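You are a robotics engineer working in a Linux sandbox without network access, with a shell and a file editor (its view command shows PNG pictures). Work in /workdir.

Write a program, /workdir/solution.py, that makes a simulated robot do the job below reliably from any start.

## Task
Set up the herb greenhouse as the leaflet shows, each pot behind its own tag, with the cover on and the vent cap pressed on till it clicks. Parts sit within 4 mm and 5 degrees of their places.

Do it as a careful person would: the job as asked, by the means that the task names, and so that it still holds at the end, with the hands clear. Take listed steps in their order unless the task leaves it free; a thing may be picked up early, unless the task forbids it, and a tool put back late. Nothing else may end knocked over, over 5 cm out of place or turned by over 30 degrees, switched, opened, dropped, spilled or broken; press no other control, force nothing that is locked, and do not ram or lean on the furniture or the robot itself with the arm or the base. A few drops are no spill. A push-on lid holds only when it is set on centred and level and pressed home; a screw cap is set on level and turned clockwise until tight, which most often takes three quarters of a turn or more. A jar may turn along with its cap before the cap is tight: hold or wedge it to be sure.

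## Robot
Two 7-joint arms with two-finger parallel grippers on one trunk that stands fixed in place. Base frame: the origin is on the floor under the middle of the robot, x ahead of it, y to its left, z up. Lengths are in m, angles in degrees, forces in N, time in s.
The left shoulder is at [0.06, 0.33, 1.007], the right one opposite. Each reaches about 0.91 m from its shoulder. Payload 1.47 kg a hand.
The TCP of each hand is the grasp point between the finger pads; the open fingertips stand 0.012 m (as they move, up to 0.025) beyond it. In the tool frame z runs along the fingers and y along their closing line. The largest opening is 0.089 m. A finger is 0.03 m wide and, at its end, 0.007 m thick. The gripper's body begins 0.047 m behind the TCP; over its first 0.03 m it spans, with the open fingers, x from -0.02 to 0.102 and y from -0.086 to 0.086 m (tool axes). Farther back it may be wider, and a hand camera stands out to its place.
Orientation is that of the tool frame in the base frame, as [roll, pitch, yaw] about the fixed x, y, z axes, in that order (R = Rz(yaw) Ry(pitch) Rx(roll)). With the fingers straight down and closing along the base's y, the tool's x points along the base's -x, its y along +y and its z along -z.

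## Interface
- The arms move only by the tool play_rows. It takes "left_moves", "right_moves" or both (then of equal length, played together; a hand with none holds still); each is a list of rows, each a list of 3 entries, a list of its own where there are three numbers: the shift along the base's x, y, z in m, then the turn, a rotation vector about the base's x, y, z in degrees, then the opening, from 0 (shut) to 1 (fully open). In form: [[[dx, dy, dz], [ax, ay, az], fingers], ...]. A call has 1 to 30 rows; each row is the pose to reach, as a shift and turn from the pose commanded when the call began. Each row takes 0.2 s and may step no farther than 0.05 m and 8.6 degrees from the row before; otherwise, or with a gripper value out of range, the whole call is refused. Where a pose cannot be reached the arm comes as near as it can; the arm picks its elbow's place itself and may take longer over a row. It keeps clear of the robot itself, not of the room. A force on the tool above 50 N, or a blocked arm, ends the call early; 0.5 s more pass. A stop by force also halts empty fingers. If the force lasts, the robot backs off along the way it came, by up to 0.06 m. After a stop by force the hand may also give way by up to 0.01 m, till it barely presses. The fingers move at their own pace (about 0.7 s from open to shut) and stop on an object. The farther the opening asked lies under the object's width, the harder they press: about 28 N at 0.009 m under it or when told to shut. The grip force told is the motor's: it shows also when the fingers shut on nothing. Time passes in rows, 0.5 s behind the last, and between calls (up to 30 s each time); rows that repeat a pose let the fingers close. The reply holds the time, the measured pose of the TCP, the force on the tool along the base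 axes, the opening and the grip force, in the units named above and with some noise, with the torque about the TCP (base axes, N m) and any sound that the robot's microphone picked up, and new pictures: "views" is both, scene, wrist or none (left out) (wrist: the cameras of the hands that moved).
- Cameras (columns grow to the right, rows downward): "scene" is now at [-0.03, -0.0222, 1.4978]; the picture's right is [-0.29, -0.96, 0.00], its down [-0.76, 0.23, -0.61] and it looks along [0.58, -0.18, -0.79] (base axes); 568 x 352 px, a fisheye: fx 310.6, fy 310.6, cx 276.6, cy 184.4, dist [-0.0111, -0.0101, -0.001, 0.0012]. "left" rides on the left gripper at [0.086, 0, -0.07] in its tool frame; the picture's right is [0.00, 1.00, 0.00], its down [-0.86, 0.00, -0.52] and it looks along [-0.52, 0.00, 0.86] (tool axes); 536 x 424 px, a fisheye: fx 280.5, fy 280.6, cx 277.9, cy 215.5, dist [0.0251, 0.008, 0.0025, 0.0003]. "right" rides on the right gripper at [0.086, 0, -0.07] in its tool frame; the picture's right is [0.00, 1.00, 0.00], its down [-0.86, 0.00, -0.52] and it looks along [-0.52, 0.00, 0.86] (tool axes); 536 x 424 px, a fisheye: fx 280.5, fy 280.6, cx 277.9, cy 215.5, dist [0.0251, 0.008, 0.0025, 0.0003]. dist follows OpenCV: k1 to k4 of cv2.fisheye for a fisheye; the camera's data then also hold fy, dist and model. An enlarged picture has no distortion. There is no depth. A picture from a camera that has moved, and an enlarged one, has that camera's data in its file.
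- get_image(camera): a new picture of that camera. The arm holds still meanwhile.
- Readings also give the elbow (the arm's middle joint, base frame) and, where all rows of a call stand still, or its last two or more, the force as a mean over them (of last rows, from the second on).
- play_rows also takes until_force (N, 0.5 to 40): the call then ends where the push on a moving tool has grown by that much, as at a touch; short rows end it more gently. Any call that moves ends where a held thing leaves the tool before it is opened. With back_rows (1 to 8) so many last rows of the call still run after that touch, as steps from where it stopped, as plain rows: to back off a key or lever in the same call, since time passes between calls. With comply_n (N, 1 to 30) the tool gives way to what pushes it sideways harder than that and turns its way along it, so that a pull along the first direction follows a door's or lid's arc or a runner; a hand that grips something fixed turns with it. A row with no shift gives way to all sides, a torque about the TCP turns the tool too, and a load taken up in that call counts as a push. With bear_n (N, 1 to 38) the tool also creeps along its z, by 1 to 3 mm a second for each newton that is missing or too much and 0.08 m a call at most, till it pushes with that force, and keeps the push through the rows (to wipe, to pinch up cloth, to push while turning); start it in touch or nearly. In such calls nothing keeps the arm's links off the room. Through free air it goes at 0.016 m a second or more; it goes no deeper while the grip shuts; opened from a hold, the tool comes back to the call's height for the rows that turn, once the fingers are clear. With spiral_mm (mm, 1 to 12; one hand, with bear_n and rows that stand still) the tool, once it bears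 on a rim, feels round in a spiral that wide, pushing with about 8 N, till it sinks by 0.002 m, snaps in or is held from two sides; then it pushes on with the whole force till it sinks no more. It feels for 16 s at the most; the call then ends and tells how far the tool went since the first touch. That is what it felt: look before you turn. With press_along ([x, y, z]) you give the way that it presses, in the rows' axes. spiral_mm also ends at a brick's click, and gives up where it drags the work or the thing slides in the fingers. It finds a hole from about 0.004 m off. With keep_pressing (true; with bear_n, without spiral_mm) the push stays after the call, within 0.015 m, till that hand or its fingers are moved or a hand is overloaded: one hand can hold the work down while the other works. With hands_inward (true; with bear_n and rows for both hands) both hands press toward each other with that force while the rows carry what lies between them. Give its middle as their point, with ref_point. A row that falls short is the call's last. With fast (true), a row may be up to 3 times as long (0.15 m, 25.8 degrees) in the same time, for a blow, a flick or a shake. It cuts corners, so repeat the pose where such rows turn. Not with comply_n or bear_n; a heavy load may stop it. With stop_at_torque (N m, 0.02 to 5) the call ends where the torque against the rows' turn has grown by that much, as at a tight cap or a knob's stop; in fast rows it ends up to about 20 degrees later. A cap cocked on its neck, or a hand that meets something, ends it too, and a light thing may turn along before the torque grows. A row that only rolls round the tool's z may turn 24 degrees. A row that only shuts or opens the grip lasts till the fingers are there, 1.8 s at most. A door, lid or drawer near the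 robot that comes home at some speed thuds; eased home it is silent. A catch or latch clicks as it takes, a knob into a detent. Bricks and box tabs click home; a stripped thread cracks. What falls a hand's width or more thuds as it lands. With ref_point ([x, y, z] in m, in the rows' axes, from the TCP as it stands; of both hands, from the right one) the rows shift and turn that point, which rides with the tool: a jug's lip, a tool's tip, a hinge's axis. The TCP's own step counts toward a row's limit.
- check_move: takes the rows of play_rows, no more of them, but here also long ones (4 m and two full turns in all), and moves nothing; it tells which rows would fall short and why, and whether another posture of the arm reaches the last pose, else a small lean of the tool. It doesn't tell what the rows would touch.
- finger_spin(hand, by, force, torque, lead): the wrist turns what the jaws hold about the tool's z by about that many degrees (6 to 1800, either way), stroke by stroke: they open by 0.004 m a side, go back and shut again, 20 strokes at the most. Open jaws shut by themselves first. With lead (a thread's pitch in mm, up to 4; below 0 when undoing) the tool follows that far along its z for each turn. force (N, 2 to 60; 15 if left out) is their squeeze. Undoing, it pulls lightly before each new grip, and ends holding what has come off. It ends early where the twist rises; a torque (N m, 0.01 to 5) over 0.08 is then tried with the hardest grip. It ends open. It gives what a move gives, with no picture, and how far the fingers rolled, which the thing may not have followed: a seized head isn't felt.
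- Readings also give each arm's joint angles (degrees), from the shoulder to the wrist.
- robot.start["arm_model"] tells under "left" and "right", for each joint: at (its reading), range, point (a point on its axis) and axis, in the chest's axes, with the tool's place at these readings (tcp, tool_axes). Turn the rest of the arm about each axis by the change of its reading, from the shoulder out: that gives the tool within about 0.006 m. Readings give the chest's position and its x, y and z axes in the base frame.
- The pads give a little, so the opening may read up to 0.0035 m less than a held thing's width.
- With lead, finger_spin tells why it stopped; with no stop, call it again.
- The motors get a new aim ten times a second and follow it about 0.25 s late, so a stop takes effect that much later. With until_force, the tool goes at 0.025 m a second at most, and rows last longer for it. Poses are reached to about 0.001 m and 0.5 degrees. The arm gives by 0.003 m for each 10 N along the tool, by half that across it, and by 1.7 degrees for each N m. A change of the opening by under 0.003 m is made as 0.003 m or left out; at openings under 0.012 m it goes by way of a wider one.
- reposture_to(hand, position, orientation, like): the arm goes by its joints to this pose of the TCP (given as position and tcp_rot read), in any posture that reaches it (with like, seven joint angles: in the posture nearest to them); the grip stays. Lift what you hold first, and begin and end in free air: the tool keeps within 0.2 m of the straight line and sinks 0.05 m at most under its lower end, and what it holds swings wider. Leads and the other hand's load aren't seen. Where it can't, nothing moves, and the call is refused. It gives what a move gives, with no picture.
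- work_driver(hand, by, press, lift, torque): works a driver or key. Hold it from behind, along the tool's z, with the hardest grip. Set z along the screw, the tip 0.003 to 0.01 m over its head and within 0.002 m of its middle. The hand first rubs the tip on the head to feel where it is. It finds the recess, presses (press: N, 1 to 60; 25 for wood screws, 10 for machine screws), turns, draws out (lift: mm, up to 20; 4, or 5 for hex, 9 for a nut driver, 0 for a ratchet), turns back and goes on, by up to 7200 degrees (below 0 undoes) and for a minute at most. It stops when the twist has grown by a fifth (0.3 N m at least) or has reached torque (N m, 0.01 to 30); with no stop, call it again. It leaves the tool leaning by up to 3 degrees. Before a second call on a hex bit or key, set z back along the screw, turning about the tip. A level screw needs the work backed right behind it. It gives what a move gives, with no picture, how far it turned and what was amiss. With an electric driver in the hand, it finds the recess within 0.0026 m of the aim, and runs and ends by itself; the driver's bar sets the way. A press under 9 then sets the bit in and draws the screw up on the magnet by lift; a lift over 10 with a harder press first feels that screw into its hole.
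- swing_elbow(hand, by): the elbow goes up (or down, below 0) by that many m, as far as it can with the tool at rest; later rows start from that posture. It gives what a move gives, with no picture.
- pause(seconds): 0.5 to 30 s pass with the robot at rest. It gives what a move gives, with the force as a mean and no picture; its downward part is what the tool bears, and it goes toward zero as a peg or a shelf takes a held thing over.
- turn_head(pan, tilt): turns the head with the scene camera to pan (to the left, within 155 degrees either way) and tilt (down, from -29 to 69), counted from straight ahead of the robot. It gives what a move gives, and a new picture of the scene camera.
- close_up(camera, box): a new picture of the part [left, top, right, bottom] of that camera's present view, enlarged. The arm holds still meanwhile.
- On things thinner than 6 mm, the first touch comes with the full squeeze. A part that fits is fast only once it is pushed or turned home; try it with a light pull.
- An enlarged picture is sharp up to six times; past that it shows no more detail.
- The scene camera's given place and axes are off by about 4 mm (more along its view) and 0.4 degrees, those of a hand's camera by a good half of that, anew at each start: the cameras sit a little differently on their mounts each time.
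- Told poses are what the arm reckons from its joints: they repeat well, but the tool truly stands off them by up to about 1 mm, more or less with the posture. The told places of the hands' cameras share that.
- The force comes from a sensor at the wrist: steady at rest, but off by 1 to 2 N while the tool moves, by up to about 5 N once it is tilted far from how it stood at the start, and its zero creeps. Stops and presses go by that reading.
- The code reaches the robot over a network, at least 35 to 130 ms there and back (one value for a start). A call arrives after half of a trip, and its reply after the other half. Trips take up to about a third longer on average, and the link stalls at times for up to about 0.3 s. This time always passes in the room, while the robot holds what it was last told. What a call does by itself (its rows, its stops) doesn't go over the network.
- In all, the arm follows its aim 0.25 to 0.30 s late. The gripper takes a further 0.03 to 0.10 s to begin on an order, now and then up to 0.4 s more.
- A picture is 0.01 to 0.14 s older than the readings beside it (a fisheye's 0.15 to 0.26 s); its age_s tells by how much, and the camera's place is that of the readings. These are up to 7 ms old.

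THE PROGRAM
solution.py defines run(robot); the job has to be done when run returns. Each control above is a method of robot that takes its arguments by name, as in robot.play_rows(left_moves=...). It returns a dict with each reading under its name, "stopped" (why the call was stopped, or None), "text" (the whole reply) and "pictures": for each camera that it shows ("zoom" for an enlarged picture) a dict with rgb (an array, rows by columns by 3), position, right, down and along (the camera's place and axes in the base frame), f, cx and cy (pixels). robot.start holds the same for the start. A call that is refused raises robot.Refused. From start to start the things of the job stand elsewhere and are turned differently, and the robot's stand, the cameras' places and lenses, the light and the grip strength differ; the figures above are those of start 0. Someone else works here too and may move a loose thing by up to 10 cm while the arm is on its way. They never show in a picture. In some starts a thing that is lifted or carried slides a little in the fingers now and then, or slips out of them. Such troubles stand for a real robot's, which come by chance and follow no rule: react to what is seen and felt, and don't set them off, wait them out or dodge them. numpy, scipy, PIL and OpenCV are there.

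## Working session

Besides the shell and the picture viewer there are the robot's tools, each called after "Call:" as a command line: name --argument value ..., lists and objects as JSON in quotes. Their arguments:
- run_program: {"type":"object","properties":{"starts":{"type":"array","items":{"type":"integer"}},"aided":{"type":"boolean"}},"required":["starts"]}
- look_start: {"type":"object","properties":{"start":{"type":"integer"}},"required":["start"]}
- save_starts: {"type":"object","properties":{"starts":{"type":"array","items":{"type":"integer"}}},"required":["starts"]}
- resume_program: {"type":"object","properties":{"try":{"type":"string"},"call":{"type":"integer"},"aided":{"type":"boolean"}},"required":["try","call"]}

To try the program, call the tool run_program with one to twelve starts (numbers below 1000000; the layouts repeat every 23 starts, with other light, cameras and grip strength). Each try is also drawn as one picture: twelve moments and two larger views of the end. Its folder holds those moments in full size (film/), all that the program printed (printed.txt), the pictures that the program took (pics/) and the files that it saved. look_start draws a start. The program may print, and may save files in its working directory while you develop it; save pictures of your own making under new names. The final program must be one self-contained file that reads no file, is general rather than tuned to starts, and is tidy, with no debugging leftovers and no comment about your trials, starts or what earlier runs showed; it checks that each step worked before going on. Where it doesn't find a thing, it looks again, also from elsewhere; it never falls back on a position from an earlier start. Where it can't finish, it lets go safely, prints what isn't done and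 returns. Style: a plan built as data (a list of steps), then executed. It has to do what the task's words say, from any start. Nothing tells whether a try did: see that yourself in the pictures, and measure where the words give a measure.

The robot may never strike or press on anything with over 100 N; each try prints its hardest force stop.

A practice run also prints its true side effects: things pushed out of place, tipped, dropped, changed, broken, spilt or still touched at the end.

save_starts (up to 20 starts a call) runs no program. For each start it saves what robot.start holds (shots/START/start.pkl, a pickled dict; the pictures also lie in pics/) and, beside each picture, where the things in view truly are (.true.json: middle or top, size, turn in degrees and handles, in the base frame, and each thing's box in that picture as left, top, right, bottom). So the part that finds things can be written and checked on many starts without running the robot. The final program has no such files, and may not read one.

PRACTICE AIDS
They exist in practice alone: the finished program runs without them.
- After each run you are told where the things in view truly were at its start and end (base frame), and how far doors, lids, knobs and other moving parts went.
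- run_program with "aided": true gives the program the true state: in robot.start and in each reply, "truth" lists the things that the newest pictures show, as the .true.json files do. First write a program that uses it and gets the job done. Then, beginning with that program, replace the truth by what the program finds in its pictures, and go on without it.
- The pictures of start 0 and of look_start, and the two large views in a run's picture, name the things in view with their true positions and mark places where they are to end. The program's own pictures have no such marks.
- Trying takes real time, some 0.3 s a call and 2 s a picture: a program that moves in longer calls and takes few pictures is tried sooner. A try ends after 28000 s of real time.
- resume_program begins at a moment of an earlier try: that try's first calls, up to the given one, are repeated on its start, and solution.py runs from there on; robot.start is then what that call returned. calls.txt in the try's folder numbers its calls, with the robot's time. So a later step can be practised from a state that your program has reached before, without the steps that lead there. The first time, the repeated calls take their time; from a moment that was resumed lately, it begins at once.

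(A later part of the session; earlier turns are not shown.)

```bash
cd /workdir && ls && wc -l src/*.py && cat mk.sh mkd.sh && cat src/h_job.py
```

```text
ba.py
common.py
dbg.py
dev.py
ds.py
e.py
e1.py
e10.py
e2.py
e3.py
e4.py
e5.py
e6.py
e7.py
e8.py
e9.py
ed.py
fing.py
geo.py
kin.py
lib0.py
mk.sh
mkd.sh
mkres.py
mont.py
mv.py
old
pd.py
pics
runs
shots
solution.py
src
st.py
start0
sv.py
t.py
t2.py
t3.py
t4.py
t5.py
t6.py
t7.py
tc.py
tc2.py
tc3.py
tmp
tsurvey.py
zcfg.py
zdbg.py
zdrag.py
zhooks.py
zinj.py
zprobe.py
zres.py
   19 src/a_head.py
  127 src/b_geom.py
  103 src/d_view.py
  130 src/e_fit.py
  263 src/f_parts.py
  197 src/g_arm.py
  727 src/h_job.py
   51 src/i_plan.py
 1617 total
#!/bin/bash
cat "$@" > /workdir/solution.py
#!/bin/bash
cd /workdir; cat src/*.py zdbg.py zhooks.py "$@" > solution.py; python3 -c "import ast;ast.parse(open('solution.py').read())"


# ---------------------------------------------------------------- finding the parts

Find = namedtuple("Find", "score pose rest")
POOR_FIT, GOOD_FIT, SURE_FIT = 0.4, 0.55, 0.85
COARSE, FINE = (0.006, 0.003, 0.0015), (0.004, 0.002, 0.001, 0.0005)
SEARCH_PASSES = ((3, 2, 1, 0.8), (1.2, 1, 0.8))
HEAD_POSES = ((0, 44), (12, 50), (-12, 38))
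SURVEY_AT, SURVEY_RADIUS = [np.array((0.69, y, TABLE)) for y in (0.15, -0.15, 0.45, -0.45)], 0.22
HOVER_TILTS, HOVER_SHIFTS = range(15, 55, 5), (0, 0.07, -0.07)
CARRY_GAP, CARRY_MARGIN = 0.02, 0.014


def merit(found, enough=0.6):
    return found.support * min(1.0, found.seen / enough)


def best_of(finds):
    return max(finds, key=lambda find: find.score, default=Find(0.0, None, None))


def around(pose, outlines, margin):
    """The corners of a box round the outlines of a part."""
    points = place(pose, np.vstack([outline.points for outline in outlines]))
    return box(*zip(points.min(0) - margin, points.max(0) + margin))


class Workbench:
    """What is known of the parts, and the means to look for them."""

    def __init__(self, robot):
        self.robot = robot
        self.arms = [Arm(robot, "left"), Arm(robot, "right")]
        self.worker = None
        self.parts = make_parts()
        self.trough = self.parts["trough"]
        self.table = TABLE
        self.fixtures = {}
        self.head_turns = 0

    def others(self, part):
        return [other for other in self.parts.values() if other is not part and other.pose is not None]

    def obstacles(self, part):
        """All that is known to stand on the table, but for one part."""
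        groups = [other.solids() for other in self.others(part)] + list(self.fixtures.values())
        return [body for group in groups for body in group]

    def retire(self, arm):
        """Takes an empty hand to its place at the side, and the arm into its usual posture."""
        if arm is self.worker:
            with suppress(Trouble):
                self.travel(arm, arm.home)
        arm.go_home()

    def use(self, arm):
        """Parks the other arm, or both."""
        for idle in self.arms:
            if idle is not arm and norm(between(idle.aim, idle.home)[:3]) > 0.01:
                self.retire(idle)
        self.worker = arm

    def travel(self, arm, goal, descend=True):
        """Takes the hand across to the goal, with a gap over all that is in the way.

        A load goes gently and no higher than it must. Where reach is short, the way bows toward the shoulder.
        """
        body, start, end = hand_points(max(arm.width, arm.opening)), arm.posture(arm.aim), arm.posture(goal)
        if arm.load:
            body = np.vstack([body, place(arm.held, arm.load.skin)])
            start[2] = end[2] = min(start[2], end[2])
        count = int(max(norm((end - start)[:3]) / 0.01, norm((end - start)[3:]) / 4)) + 2
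        line = np.array([pose_of(at[:3], lean(*at[3:])) for at in np.linspace(start, end, count)])
        bow = np.sin(np.linspace(0, np.pi, count))[:, None] * unit((arm.shoulder - line[:, :3, 3]) * (1, 1, 0))
        ramps = 0.015 * np.maximum(0, np.abs(np.arange(count) - np.arange(count)[:, None]) - 1)
        relief, ways = Relief(self.obstacles(arm.load), self.table + BOARD, CARRY_MARGIN), []
        for depth in (0, 0.03, 0.06, 0.1):
            path = line.copy()
            path[:, :3, 3] += depth * bow
            path[:, 2, 3] += (np.maximum(0, CARRY_GAP - relief.gap(place(path, body))) - ramps).max(1)
            ways.append((max(1, arm.strain(path).max()) + 10 * depth, path))
        path = min(ways, key=lambda way: way[0])[1]
        arm.move(*path, goal if descend else path[-1], step=0.014 if arm.load else 0.04, settle=3)

    def hover(self, part, point, distance, earlier=(), face=None):
        """Brings a hand's camera over a point, for a clear view that differs from the earlier ones and shows a face."""
        relief = Relief(self.obstacles(part), self.table)
        ring, steps = point + circle(0.5 * part.radius, 0, count=12), np.linspace(0.05, 0.6, 20)[:, None, None]
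        choices = []
        for arm, tilt, shift in product(self.arms, HOVER_TILTS, HOVER_SHIFTS):
            axes = lean(heading(point - arm.shoulder), tilt)
            pose = pose_of(point - axes @ (distance * arm.mount[:3, 2] + arm.mount[:3, 3] + (0, shift, 0)), axes)
            eye = place(pose, arm.mount[:3, 3])
            hidden = np.mean(relief.gap(np.swapaxes(ring + steps * (eye - ring), 0, 1)) < 0)
            sameness = sum(max(0, 1 - norm((eye - view.pose[:3, 3])[:2]) / 0.14) for view in earlier)
            cost = arm.strain(pose) + 1.5 * (arm is not self.worker) + 2 * hidden + sameness + 3 * abs(shift)
            edgeways = 0 if face is None else max(0, 1.5 - 5 * abs(unit(eye - point) @ face))
            choices.append((cost + edgeways, arm, pose))
        _, arm, pose = min(choices, key=lambda choice: choice[0])
        self.use(arm)
        if arm.contorted():
            self.retire(arm)
        arm.opening = FULL_OPENING
        self.travel(arm, pose, descend=False)
        if arm.mount_support < 0.9:
            arm.calibrate(arm.look())
        return arm

    def masked(self, view, part):
        """A view without the other parts of the same colour."""
        colour = part.shape.colour
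        return view.past(body for other in self.others(part) if colour and other.shape.colour == colour
                         for body in other.solids())

    def judge(self, views, part, pose, rest, reaches):
        """Fits a part that is taken to lie in a certain way."""
        found = fit(views, pose, rest.outlines, part.spread(0.005, 0 if rest.steady else 8, 5), reaches, part.centre)
        score, colour = merit(found), part.shape.colour
        if colour:
            score *= min(1.0, 0.4 + 1.5 * max(painted(view, found.pose, rest.outlines, colour) for view in views))
        return Find(score, found.pose, rest)

    def search(self, view, part, middle, radius):
        """The likenesses of a part within radius of middle; in any pose if it may have been upset."""
        view, cell = self.masked(view, part), part.shape.cell
        origin, finds = pose_of((*middle[:2], self.table)), []
        for steady in (True, False) if part.upset else (True,):
            peaks = [Find(score, pose, rest) for rest in part.shape.rests if rest.steady == steady
                     for score, pose in sweep(view, rest.outlines, origin @ np.array(rest.poses), radius, cell, 4)]
            for peak in sorted(peaks, key=lambda find: -find.score)[:4 if steady else 8]:
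                find = best_of(self.judge([view], part, peak.pose, peak.rest, cell * np.array(reaches))
                               for reaches in SEARCH_PASSES)
                finds.append(find._replace(pose=self.levelled(view, part, find, peak.pose[2, 3])))
        return sorted(finds, key=lambda find: -find.score)

    def levelled(self, view, part, find, level):
        """One view tells distance poorly: slides a find along the line of sight to where it can rest."""
        if view.from_afar:
            return view.slid(find.pose, level)
        lowest = part.skin[:, 2].min()
        for support in part.shape.supports if find.rest.steady else ():
            if -0.0075 < find.pose[2, 3] + lowest - self.table - support < 0.0025:
                return view.slid(find.pose, self.table + support - lowest)
        return find.pose

    def look_round(self):
        """The head camera's view with the arms out of the way, from a new head pose each time."""
        self.use(None)
        pan, tilt = HEAD_POSES[self.head_turns % len(HEAD_POSES)]
        self.head_turns += 1
        return View(self.robot.turn_head(pan=pan, tilt=tilt)["pictures"]["scene"])

    def survey(self, *parts):
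        """Finds parts roughly, anywhere on the table, with the head's camera."""
        wide, square = self.look_round(), rectangle(2 * SURVEY_RADIUS, 2 * SURVEY_RADIUS, 0.03)
        views = [View(close_up(self.robot, "scene", wide, square + middle)) for middle in SURVEY_AT]
        for part in parts:
            find = best_of(find for view, middle in zip(views, SURVEY_AT)
                           for find in self.search(view, part, middle, SURVEY_RADIUS))
            if find.score > POOR_FIT:
                self.note(part, find.pose)

    def note(self, part, pose):
        """Takes down where a part is; all that sits in the trough goes with it."""
        if part is self.trough:
            pose = upright(pose[:3, 3], nearest(yaw_of(pose), 0, 180))
            self.table = pose[2, 3]
        if part.placed and part.pose is not None:
            for other in self.others(part):
                if other.placed:
                    other.pose = pose @ inv(part.pose) @ other.pose
        if not part.placed and not part.upset:
            part.first_pose = pose
            self.fixtures[part.name] = [place(pose, body) for body in part.shape.holder]
        part.pose = pose

    def look_closer(self, part, guess, wide):
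        """Fits a part to enlarged views from two sides."""
        middle, views = place(guess.pose, part.centre), []
        for _ in range(2):
            face = guess.pose[:3, 0] if np.ptp(part.skin[:, 0]) < 0.2 * part.radius else None
            arm = self.hover(part, middle, 0.19 + 0.45 * part.radius, views or [wide], face)
            views.append(self.masked(arm.look(middle + box(*[(-part.radius - 0.01, part.radius + 0.01)] * 3)), part))
        finds = [guess] + [find for view in views for find in self.search(view, part, middle, 0.025)[:4]]
        finds = [self.judge(views, part, find.pose, find.rest, reaches)
                 for find in finds for reaches in ((0.008,) + COARSE + (0.001,), (0.002, 0.001, 0.001))]
        return best_of(find._replace(score=find.score + 0.04 * find.rest.steady) for find in finds
                       if part.lowest(find.pose) > self.table - 0.008), views

    def right_way_up(self, views, part, pose):
        """Tells a part's top from its underside by whether its ring of vent holes shows."""
        if not (part.shape.vents and part.upset):
            return pose
        slants = sorted(((unit((view.pose - pose)[:3, 3]) @ pose[:3, 2], view) for view in views),
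                        key=lambda pair: -abs(pair[0]))
        faces = [(pose if slant > 0 else part.flipped(pose), view) for slant, view in slants if abs(slant) > 0.4]
        for face, view in faces:
            if part.vent_holes(view, face)[0] > 0.035:
                return face
        return part.flipped(faces[0][0]) if faces else part.alike(pose, flips=True)

    def places_to_look(self, part):
        """Where it was; where the head's camera sees it; then all along the table. With each, how far to stand off."""
        for anew in (False, True):
            if anew:
                self.survey(part)
            yield from ((part.middle(), farther) for farther in (1.0, 1.4, 1.4))
        yield from ((point, 1.7) for point in SURVEY_AT)

    def find(self, part):
        """Finds a part exactly, with a hand's camera."""
        wides = []
        for point, farther in self.places_to_look(part):
            wides.append(self.hover(part, point, farther * (0.2 + 0.45 * part.radius), wides).look())
            find, views = best_of(self.search(wides[-1], part, point, 0.12 * farther)), wides[-1:]
            part.upset |= find.score < GOOD_FIT and part is not self.trough
            if find.score > POOR_FIT and (part.upset or find.score < GOOD_FIT):
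                find, views = self.look_closer(part, find, wides[-1])
            if find.score > GOOD_FIT:
                self.note(part, part.alike(self.right_way_up(views, part, find.pose)))
                part.rest, part.views, part.height_known = find.rest, views, part is self.trough
                return
        raise Trouble(f"the {part.name} is nowhere to be seen")


# ---------------------------------------------------------------- choosing grips

# The hand meets the part with a lean (azimuth, tilt, roll, share off the pads' middle) and brings it to target.
# Its purpose is "seat", "aside" (to a free place) or "drag" (under the fingertips, off what it lies against).
Move = namedtuple("Move", "cost purpose arm hold lean target", defaults=[None] * 5)
NO_MOVE = Move(np.inf)
TILTS = range(-35, 65, 5)
EASY, AWKWARD, HOPELESS = 1.8, 4.2, 7.0
SPARE_HOLD, OUT_OF_REACH, DRAG = 1.0, 3.0, 0.04


class Picks(namedtuple("Picks", "leans tools costs")):
    """Ways for the hand to meet a part."""

    def only(self, which):
        return Picks(*(column[which] for column in self))


def cheapest(moves):
    return min(moves, key=lambda move: move.cost, default=NO_MOVE)


class Chooser:
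    """Weighs the ways to take a part and to set it down, among the things that stand on the table."""

    def __init__(self, bench, part, failures=()):
        self.bench, self.part, self.failures = bench, part, failures
        self.near, self.wide = (Relief(bench.obstacles(part), bench.table, margin) for margin in (0, 0.006))
        self.firsts = [other.first_pose[:3, 3] for other in bench.parts.values() if other.first_pose is not None]
        self.front = min(first[0] for first in self.firsts)

    def tool(self, pose, hold, angles):
        """The tool's pose for a grip, as deep as what lies under the part allows."""
        point = place(pose, hold.point) - hold.short * lean(*angles[:3])[:, 2]
        floor = max(self.near.under(point), self.part.lowest(pose))
        return pinch(point, hold.width, np.clip(point[2] - floor - 0.001, 0.001, hold.depth), *angles)

    def crowding(self, tools, widths, allowed):
        """The cost of a hand's being near things, where it may stay higher by allowed."""
        points = place(tools, hand_points(*widths))
        lift, wide_lift = (np.maximum(0, -relief.gap(points)) for relief in (self.near, self.wide))
        beyond = np.maximum(0, lift - allowed)
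        return (np.minimum(lift, allowed) / 0.012 + np.minimum(beyond / 0.001, 2 + beyond / 0.005)
                + 0.4 * np.minimum(1, (wide_lift - lift) / 0.01))

    def disfavour(self, tools, pose):
        """The cost of meeting the part much as in the last tries that failed."""
< truncated lines 344-492 >
... was")
        part.pose = found.pose @ inv(pose) @ part.pose
        return chooser.tool(part.pose, hold, move.lean)

    def drag(self, part, move):
        """Draws a part along under the shut fingers."""
        arm, shift = move.arm, (move.target - part.pose)[:3, 3]
        self.use(arm)
        part.drags.append((part.middle(), shift))
        if self.touch(pinch(part.top(shift), 0, 0.0005, *move.lean)) > 0.006:
            raise Trouble(f"the fingers met something over the {part.name}")
        arm.rise(-0.001)
        arm.move(shifted(arm.aim, shift), step=0.004, until_force=3.5)
        arm.rise(0.05)
        part.pose = move.target

    def take(self, part, move):
        """Grips a part and lifts it a little. For a flat one, the fingertips feel for what it lies on."""
        arm, hold = move.arm, move.hold
        part.upset = True
        goal = self.approach(part, move)
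        flat = place(part.pose, hold.point)[2] < part.lowest(part.pose) + 0.004
        if arm.move(shifted(goal, 0.04 * UP), shifted(goal, -0.004 * flat * UP), step=0.005, until_force=3):
            if arm.pose[2, 3] > goal[2, 3] + 0.004:
                raise Trouble(f"the fingers met something over the {part.name}")
            arm.rise(0.0005 if flat else 0.001)
        arm.grip(max(0, hold.width - SQUEEZE))
        if abs(arm.width - hold.width + 0.001) > 0.004:
            raise Trouble(f"the fingers did not close on the {part.name}")
        self.failures.pop()
        for either in self.arms:
            either.sounds = ""
        arm.load, arm.hold, arm.held = part, hold, inv(arm.pose) @ part.pose
        arm.held[1, 3] -= place(arm.held, hold.point)[1]
        arm.rise(0.03)

    def sight_load(self, arm, view):
        """Finds how the load sits in the fingers now."""
        part, pivot, outlines = arm.load, arm.hold.point, arm.load.shape.held
        slides = [np.zeros(6)] + [s * step for step in np.diag([0.004] * 3 + [6] * 3) for s in (1, -1)]
        finds = []
        for slide in slides:
            found = fit([view], nudged(part.pose, slide, pivot), outlines, part.spread(0.002, 2, 3), FINE, pivot)
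            if part.shape.vents:
                holes = part.vent_holes(view, found.pose)[1]
                found = fit([view], found.pose, outlines + holes, part.spread(0.002, 4, 1), FINE[2:], pivot)
            finds.append(Find(merit(found, 0.25) - 0.04 * slide.any(), found.pose, None))
            if finds[-1].score > SURE_FIT:
                break
        best = best_of(finds)
        if best.score < GOOD_FIT:
            raise Trouble(f"the {part.name} does not sit in the fingers as it should")
        part.pose, arm.held = best.pose, inv(arm.pose) @ best.pose

    def sight_trough(self, view):
        """Makes sure that the trough has not been moved meanwhile."""
        trough = self.trough
        found = fit([view], trough.pose, trough.shape.seated, (0.002, 0.002, 0, 0, 0, 1), COARSE)
        if found.support < SURE_FIT or apart(found.pose, trough.pose) > 0.003:
            find = best_of(self.search(view, trough, trough.pose[:3, 3], 0.12))
            if find.score > max(GOOD_FIT, merit(found) + 0.05) and apart(find.pose, trough.pose) > 0.008:
                self.note(trough, find.pose)
            elif found.seen > 0.15 and found.support < POOR_FIT:
                raise Trouble("the trough is no longer where it was")

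    def sight_seat(self, view, part):
        """Corrects the seat's place by the hole, slot or vent that marks it."""
        seat = part.seat_pose()
        found = fit([view.past(part.solids())], seat, part.setting.mark, (0.002, 0.002, 0, 0, 0, 0), FINE)
        if found.seen > 0.5 and found.support > 0.7:
            self.note(part.base, shifted(part.base.pose, (found.pose - seat)[:3, 3]))

    def over_seat(self, arm):
        """Takes a close look at the load and its seat."""
        part = arm.load
        view = arm.look(np.vstack([place(pose, part.skin) for pose in (part.pose, part.seat_pose())]))
        self.sight_load(arm, view)
        self.sight_seat(view, part)
        arm.aim = arm.pose

    def deliver(self, part, move):
        """Carries the load over its seat, lines it up and lowers it; a little aside if it meets an edge."""
        arm, setting, spin = move.arm, part.setting, inv(part.seat_pose()) @ move.target

        def tool(height, offset=(0, 0, 0)):
            return part.seat_pose() @ upright((*offset[:2], height), offset[2]) @ spin @ inv(arm.held)

        nearer, higher = setting.standoff
        self.travel(arm, shifted(tool(higher), -nearer * turn(lean_of(tool(0))[0] * UP)[:, 0]))
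        view = arm.look()
        self.sight_load(arm, view)
        self.sight_trough(view if part.shape.clear else view.past(part.solids()))
        self.sight_seat(view, part)
        if apart(arm.aim, tool(0)) > 0.003:
            self.travel(arm, tool(higher), descend=False)
        relief, entered = Relief(self.obstacles(part), self.table), False
        for offset in setting.tries * setting.leeway:
            for height in () if entered else setting.heights:
                arm.move(tool(height, offset), step=0.015, settle=3)
                self.over_seat(arm)
            brink = tool(part.height() if entered else setting.brink, offset)
            if not arm.move(brink, step=0.005, until_force=3) and not entered:
                arm.trim(brink, setting.leeway[:2])
            room = relief.gap(place(tool(0), hand_points(move.hold.release, move.hold.width)))
            lowest = np.clip(0.001 - room, setting.sink, setting.drop)
            arm.move(shifted(arm.aim, (lowest - part.height()) * UP), step=0.0025, until_force=3)
            enough = max(0, lowest) + setting.slack
            if enough < part.height() < enough + SLIDE and not part.shape.clear:
                with suppress(Trouble):
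                    self.over_seat(arm)
            if part.height() < enough:
                return self.let_go(arm, move.hold.release)
            entered = part.height() < setting.entry
            arm.rise(0.002 if entered else max(0.004, setting.heights[0] - part.height()))
        raise Trouble(f"the {part.name} does not go down on its seat")

    def set_down(self, arm, target):
        goal = target @ inv(arm.held)
        self.travel(arm, shifted(goal, 0.025 * UP))
        arm.move(shifted(goal, -0.014 * UP), step=0.002, until_force=2.5)
        self.let_go(arm, max(arm.hold.opening, arm.hold.release))

    def let_go(self, arm, opening):
        arm.load = None
        arm.grip(opening)
        arm.rise(0.05)

    def fingertip(self, point):
        """The steepest pose with the shut fingers on a point that the working arm reaches with ease."""
        poses = [pinch(point, 0, 0.0005, heading(point - self.worker.shoulder), tilt) for tilt in (18, 24, 30, 36)]
        return next((pose for pose in poses if self.worker.effort(pose) < 0.6), poses[-1])

    def touch(self, top):
        """Sets the shut fingers lightly down toward a pose, and tells how far over it they met something."""
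        arm = self.worker
        arm.grip(0)
        self.travel(arm, shifted(top, 0.03 * UP), descend=False)
        if not arm.move(shifted(top, 0.008 * UP), step=0.005, until_force=3):
            arm.move(shifted(top, -0.007 * UP), step=0.003, until_force=3)
        return (arm.pose - top)[2, 3]

    def in_place(self, part, pose):
        seat = part.seat_pose()
        point = part.holds[0].point
        miss = place(pose, point) - place(seat, point)
        twist = min(abs(nearest(yaw_of(pose) - yaw_of(seat) - spin, 0, 360)) for spin in part.shape.spins)
        return (norm(miss[:2]) < 0.004 and -0.006 < miss[2] < 0.0035 and tilt_of(pose) < 4.5
                and (twist < 4.5 or part.shape.spins is ROUND))

    def seen_seated(self, part, view):
        """The part's pose if a view shows it on its seat, else None."""
        seat = part.seat_pose()
        tilt = 1 if len(part.shape.seated) > 1 else 0
        found = fit([view], seat, part.shape.seated, part.spread(0.002, tilt, 2), FINE, part.holds[0].point)
        return found.pose if merit(found, 0.3) > GOOD_FIT and self.in_place(part, found.pose) else None

    # The steps of the plan, and their checks.

    def find_all(self, *parts):
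        self.survey(*(part for part in parts if part.pose is None))

    def check_found(self, *parts):
        for part in parts:
            if part.pose is None:
                raise Trouble(f"the {part.name} is nowhere to be seen")

    def find_each(self, *parts):
        for part in parts:
            if part.rest is None:
                self.find(part)

    def read_leaflet(self, trough):
        behind = box((0.22, 0.3), (-0.3, 0.3), (0, 0.27)) + trough.pose[:3, 3]
        view = View(close_up(self.robot, "scene", self.look_round(), behind))
        corners = paper_corners(view)
        herbs = herbs_on_leaflet(view, corners)
        self.fixtures["leaflet"] = leaning_sheet(view, corners, self.table)
        for herb, y in zip(herbs, BAYS):
            for kind in ("pot", "tag"):
                self.parts[f"{herb} {kind}"].seat[1, 3] = y

    def put(self, part):
        """Brings a part to its seat; by way of a free place where no grip suits both ends."""
        part.placed, part.upset = False, part.upset or part.placed
        if not part.upset:
            self.use(Chooser(self, part).to_seat(part.pose).arm)
        if part.upset or part.base is self.trough:
            self.find(self.trough)
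        for _ in range(MOVES_PER_TRY):
            self.find(part)
            if self.in_place(part, part.pose):
                return
            move = Chooser(self, part, self.failures).best()
            if move.purpose == "drag":
                self.drag(part, move)
                continue
            self.take(part, move)
            if move.purpose == "seat":
                return self.deliver(part, move)
            self.set_down(move.arm, move.target)
        raise Trouble(f"the {part.name} can't be laid so that it can be put in")

    def check_seated(self, part):
        """Looks whether a part is on its seat; if it doesn't seem so, also from elsewhere."""
        seat = part.seat_pose()
        frame = around(seat, part.shape.seated, 0.008)
        view = self.worker.look(frame)
        pose = self.seen_seated(part, view)
        if pose is None:
            arm = self.hover(part, frame.mean(0), 0.17 + 0.3 * part.radius, [view])
            pose = self.seen_seated(part, arm.look(frame))
        if pose is None:
            part.placed, part.upset = False, True
            raise Trouble(f"the {part.name} does not sit in its place")
        spot = place(pose, part.holds[0].point) - place(seat, part.holds[0].point)
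        part.pose, part.placed, part.upset = shifted(seat, spot * (1, 1, 0)), True, False

    def check_closed(self, cover):
        """A cover that has caught on the rim looks much alike, so its height is felt too."""
        self.check_seated(cover)
        spots = [place(cover.pose, (0, y, ROOF)) for y in (0.035, -0.035)]
        excess = self.touch(self.fingertip(min(spots, key=lambda spot: norm(spot - self.worker.shoulder))))
        self.worker.rise(0.04)
        if not -0.005 < excess < 0.0023:
            cover.placed, cover.upset = False, True
            raise Trouble("the cover does not sit down in the trough")

    def press(self, cap):
        """Presses on the cap's middle with shut fingers, straight down, till it clicks."""
        arm = self.worker
        if abs(self.touch(self.fingertip(place(cap.pose, CAP_HEIGHT * UP)))) > 0.005:
            raise Trouble("the cap is not felt where it should be")
        rest, way, stopped = arm.force, np.zeros(6), None
        while not (self.clicked() or stopped) and arm.force[2] - rest[2] < PRESS_LIMIT and way[2] > -0.06:
            step = np.array([*(0.0004 * (arm.force - rest)[:2]), -0.003, 0, 0, 0])
            stopped, way = arm.send([step / 2, step, step])["stopped"], way + step
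        if not stopped:
            arm.send([-way * k / 6 for k in (1, 2, 3, 4, 5, 6, 6)])
        arm.aim = arm.pose
        arm.rise(0.05)
        arm.grip(FULL_OPENING)

    def check_clicked(self, cap):
        self.check_seated(cap)
        if not self.clicked():
            raise Trouble("the cap has not clicked")

    def look_over(self, *parts):
        """Puts back those parts that have not stayed in their places; a cover that lies on them is laid aside."""
        cover = self.parts["cover"]
        if cover.placed:
            return
        if cover.upset:
            self.find(cover)
            if Relief(self.trough.solids(), self.table).under(place(cover.pose, cover.skin)).max() > self.table + 0.01:
                move = Chooser(self, cover, self.failures).to_better_place()[0]
                if move.cost > HOPELESS:
                    raise Trouble("no hand can get at the cover")
                self.take(cover, move)
                self.set_down(move.arm, move.target)
        for part in parts:
            try:
                self.check_seated(part)
            except Trouble:
                self.put(part)
                self.check_seated(part)

    def check_placed(self, *parts):
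        for part in parts:
            if not part.placed:
                raise Trouble(f"the {part.name} does not sit in its place")

    def unload(self, arm):
        """Sets the load down on a free place or, failing that, on whatever lies under it."""
        part, chooser = arm.load, Chooser(self, arm.load)
        picks = Picks(np.zeros((1, 4)), arm.pose[None], np.zeros(1))
        pitches = {0, 180 if part.shape.vents else 0, *part.shape.stable}
        move = cheapest(chooser.carry("aside", arm, part.pose, arm.hold, picks, target)
                        for target in chooser.free_poses(pitches))
        with suppress(Trouble):
            if move.cost < HOPELESS:
                self.set_down(arm, move.target)
        if arm.load:
            height = part.lowest(part.pose) - self.table
            with suppress(Trouble):
                arm.move(shifted(arm.aim, -(height + 0.005) * UP), step=0.005, until_force=2.5)
            self.let_go(arm, arm.hold.opening)

    def recover(self):
        """Empties the hand and lifts it clear. What has left it in the air is taken to have fallen straight."""
        arm = self.worker
        if arm and arm.load:
            self.unload(arm)
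            self.failures.append(arm.pose)
        elif arm and arm.width > arm.opening + 0.002:
            arm.grip(arm.width + 0.008)
        for part in self.parts.values():
            if part.upset and part.pose is not None:
                gap = Relief(self.obstacles(part), self.table + BOARD).gap(place(part.pose, part.skin))
                part.pose = shifted(part.pose, -max(0, gap) * UP)
        if arm:
            with suppress(Trouble):
                arm.rise(0.08 if arm.stuck else 0.02)

    def park(self):
        self.use(None)
```

```bash
cd /workdir && sed -n 235,400p src/h_job.py
```

```text
SPARE_HOLD, OUT_OF_REACH, DRAG = 1.0, 3.0, 0.04


class Picks(namedtuple("Picks", "leans tools costs")):
    """Ways for the hand to meet a part."""

    def only(self, which):
        return Picks(*(column[which] for column in self))


def cheapest(moves):
    return min(moves, key=lambda move: move.cost, default=NO_MOVE)


class Chooser:
    """Weighs the ways to take a part and to set it down, among the things that stand on the table."""

    def __init__(self, bench, part, failures=()):
        self.bench, self.part, self.failures = bench, part, failures
        self.near, self.wide = (Relief(bench.obstacles(part), bench.table, margin) for margin in (0, 0.006))
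        self.firsts = [other.first_pose[:3, 3] for other in bench.parts.values() if other.first_pose is not None]
        self.front = min(first[0] for first in self.firsts)

    def tool(self, pose, hold, angles):
        """The tool's pose for a grip, as deep as what lies under the part allows."""
        point = place(pose, hold.point) - hold.short * lean(*angles[:3])[:, 2]
        floor = max(self.near.under(point), self.part.lowest(pose))
        return pinch(point, hold.width, np.clip(point[2] - floor - 0.001, 0.001, hold.depth), *angles)

    def crowding(self, tools, widths, allowed):
        """The cost of a hand's being near things, where it may stay higher by allowed."""
        points = place(tools, hand_points(*widths))
        lift, wide_lift = (np.maximum(0, -relief.gap(points)) for relief in (self.near, self.wide))
        beyond = np.maximum(0, lift - allowed)
        return (np.minimum(lift, allowed) / 0.012 + np.minimum(beyond / 0.001, 2 + beyond / 0.005)
                + 0.4 * np.minimum(1, (wide_lift - lift) / 0.01))

    def disfavour(self, tools, pose):
        """The cost of meeting the part much as in the last tries that failed."""
        return sum(0.25 + np.maximum(0, 1 - norm((tools - failed)[..., :3, :3], axis=(-1, -2)) / 0.7)
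                   for failed in self.failures[-5:] if apart(failed, pose) < 0.07)

    def reachable(self, arm, pose, hold):
        """The leans with which an arm can reach for the part in a pose."""
        axes = [axis for axis in np.array(hold.axes) @ pose[:3, :3].T if abs(axis[2]) < 0.65]
        leans = np.array([(heading(axis) - 90, tilt, np.degrees(np.arcsin(axis[2])), off) for axis in axes
                          for tilt in TILTS for off in ((0, 0.3, -0.3) if self.part.upset else (0,))]).reshape(-1, 4)
        tools = np.array([self.tool(pose, hold, angles) for angles in leans]).reshape(-1, 4, 4)
        costs = arm.effort(tools) + np.abs(leans[:, 3]) + (leans[:, 2] / 50) ** 2
        costs += 0.4 * (self.bench.worker not in (None, arm))
        return Picks(leans, tools, costs + self.disfavour(tools, pose)).only(costs < OUT_OF_REACH)

    def bulges(self, tools, pose, hold):
        """Whether a wider stretch of the part is in the way of the fingers as they come down and close."""
        hits = []
        for height, gap in ((0, hold.width + 0.006), (0.012, hold.opening - 0.002), (0.024, hold.opening - 0.002)):
            x, y, z = np.moveaxis(place(inv(tools), place(pose, self.part.skin) - height * UP), -1, 0)
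            hits.append((np.abs(x) < FINGER_HALF_WIDTH) & (np.abs(y) > gap / 2) & (z < finger_length(hold.width)))
        return np.any(hits, axis=(0, -1))

    def picks(self, arm, pose, hold):
        picks = self.reachable(arm, pose, hold)
        if hold is not self.part.holds[0]:
            picks = picks._replace(costs=picks.costs + SPARE_HOLD).only(~self.bulges(picks.tools, pose, hold))
        return picks._replace(costs=picks.costs + self.crowding(picks.tools, (hold.opening, hold.width), 0.001))

    def carry(self, purpose, arm, pose, hold, picks, target):
        """The cheapest of the picks for bringing the part from pose to target, in any spin that fits."""
        targets = np.array([target @ upright((0, 0, 0), spin + askew)
                            for spin in self.part.shape.spins for askew in hold.askew])
        targets[:, 2, 3] += self.part.lowest(target) - self.part.lowest(targets)
        ends = targets[:, None] @ inv(pose) @ picks.tools
        swing = np.abs(ends[..., :3, :3] - picks.tools[:, :3, :3]).sum((-1, -2))
        costs = picks.costs + arm.effort(ends) + 0.03 * swing + 4 * ends[..., 2, 1] ** 2
        spins, rows = np.unravel_index(np.argsort(costs, axis=None)[:400], costs.shape)
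        allowed = self.part.setting.drop if purpose == "seat" else 0.004
        costs = costs[spins, rows] + self.crowding(ends[spins, rows], (hold.release, hold.width), allowed)
        return cheapest(Move(cost, purpose, arm, hold, picks.leans[row], targets[spin])
                        for cost, spin, row in zip(costs, spins, rows))

    def to_seat(self, pose):
        """The cheapest move that brings the part from a pose straight to its seat."""
        part, hold = self.part, self.part.holds[0]
        least, best, most = hold.pitches
        moves = []
        for arm in self.bench.arms:
            leans, tools, costs = self.picks(arm, pose, hold)
            up = pose[:3, 2] @ tools[:, :3, :3]
            pitch = np.degrees(np.arctan2(up[:, 0], -up[:, 2]))
            costs = costs + 0.8 * (1 - 1 / (1 + ((pitch - best) / 18) ** 2))
            picks = Picks(leans, tools, costs).only((pitch > least - 1) & (pitch < most + 1))
            moves.append(self.carry("seat", arm, pose, hold, picks, part.seat_pose()))
        return cheapest(moves)

    def free_poses(self, pitches):
        """Poses on free parts of the table: in front of the trough, and where parts stood at first."""
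        part, bench = self.part, self.bench
        if not part.shape.stable:
            return [part.first_pose]
        spots = [(self.front, bench.trough.pose[1, 3] + y, bench.table) for y in (0, 0.07, -0.07)]
        spots += [(x, y, bench.table + BOARD) for x, y, _ in self.firsts]
        poses = [pose_of(spot) @ laid(part.shape.solids, 0, yaw, pitch) for spot in spots for pitch in pitches
                 for yaw in (range(0, 360, 30) if pitch % 180 else [0])]
        swollen = part.centre + 1.3 * (part.skin - part.centre)
        return [pose for pose in poses if self.wide.gap(place(pose, swollen)) > -0.012]

    def to_better_place(self):
        """The move to a free place that is cheapest together with the move from there to the seat, and that sum."""
        part, best, total = self.part, NO_MOVE, np.inf
        ways = [(arm, hold, self.picks(arm, part.pose, hold)) for arm in self.bench.arms for hold in part.holds]
        ways = [(arm, hold, picks.only(np.argsort(picks.costs)[:150])) for arm, hold, picks in ways]
        targets = self.free_poses(part.shape.stable)
        moves = [cheapest(self.carry("aside", arm, part.pose, hold, picks, target) for arm, hold, picks in ways)
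                 for target in targets]
        for move, target in sorted(zip(moves, targets), key=lambda pair: pair[0].cost)[:40]:
            if move.cost < min(total, HOPELESS):
                both = move.cost + min(HOPELESS, self.to_seat(target).cost)
                best, total = (move, both) if both < total else (best, total)
        return best, total

    def drag(self):
        """The best way to draw the part to where it has more room, and not toward the table's edge."""
        part, moves = self.part, []
        body, hand = place(part.pose, part.skin), hand_points(0)
        roomy = Relief(self.bench.obstacles(part), self.bench.table, 0.02)
        in_vain = [unit(shift) for start, shift in part.drags if norm(start - part.middle()) < 0.02]
        for shift in circle(DRAG, 0, count=12):
            top, steps, end = part.top(shift), np.linspace(0 * shift, shift, 5)[:, None], body + shift
            cost = AWKWARD + sum(max(0, unit(shift) @ way) ** 2 for way in in_vain)
            cost += 3 * np.mean(roomy.under(end) > end[:, 2] + 0.003)
            cost += 4 * (self.near.gap(body + steps[1:]).min() < min(0, self.near.gap(body)) - 0.004)
            cost += 3 * np.mean(self.near.under(end) > end[:, 2] + 0.004)
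            cost += 3 * (shift[0] < -0.2 * DRAG and end[:, 0].mean() < self.front - 0.01)
            for arm, swing, tilt in product(self.bench.arms, range(-90, 91, 30), (5, 15, 25, 35)):
                angles = (heading(top - arm.shoulder) + swing, tilt)
                tool = pinch(top, 0, 0.0005, *angles)
                scrape = max(0, -0.001 - self.near.gap(place(tool, hand) + steps).min())
                moves.append(Move(cost + arm.effort(tool) + scrape / 0.002 + 0.4 * (arm is not self.bench.worker),
                                  "drag", arm, None, angles, shifted(part.pose, shift)))
        return cheapest(moves)

    def best(self):
        """The next move: to the seat if that is easy, else to a better place, else a drag."""
        move = self.to_seat(self.part.pose)
        if move.cost > EASY:
            detour, total = self.to_better_place()
            move = detour if total + 0.3 < move.cost else move
        if move.cost > AWKWARD and self.part.upset and self.part.shape.stable:
            move = cheapest([move, self.drag()])
        if move.cost > HOPELESS:
            raise Trouble(f"no hand can get at the {self.part.name}")
        return move


# ---------------------------------------------------------------- handling the parts

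PRESS_LIMIT = 44
MOVES_PER_TRY = 5
SQUEEZE, SLIDE = 0.012, 0.008


class Job(Workbench):
    """The handling of the parts. failures holds the tool's poses in the grips that went wrong."""

    def __init__(self, robot):
        super().__init__(robot)
```

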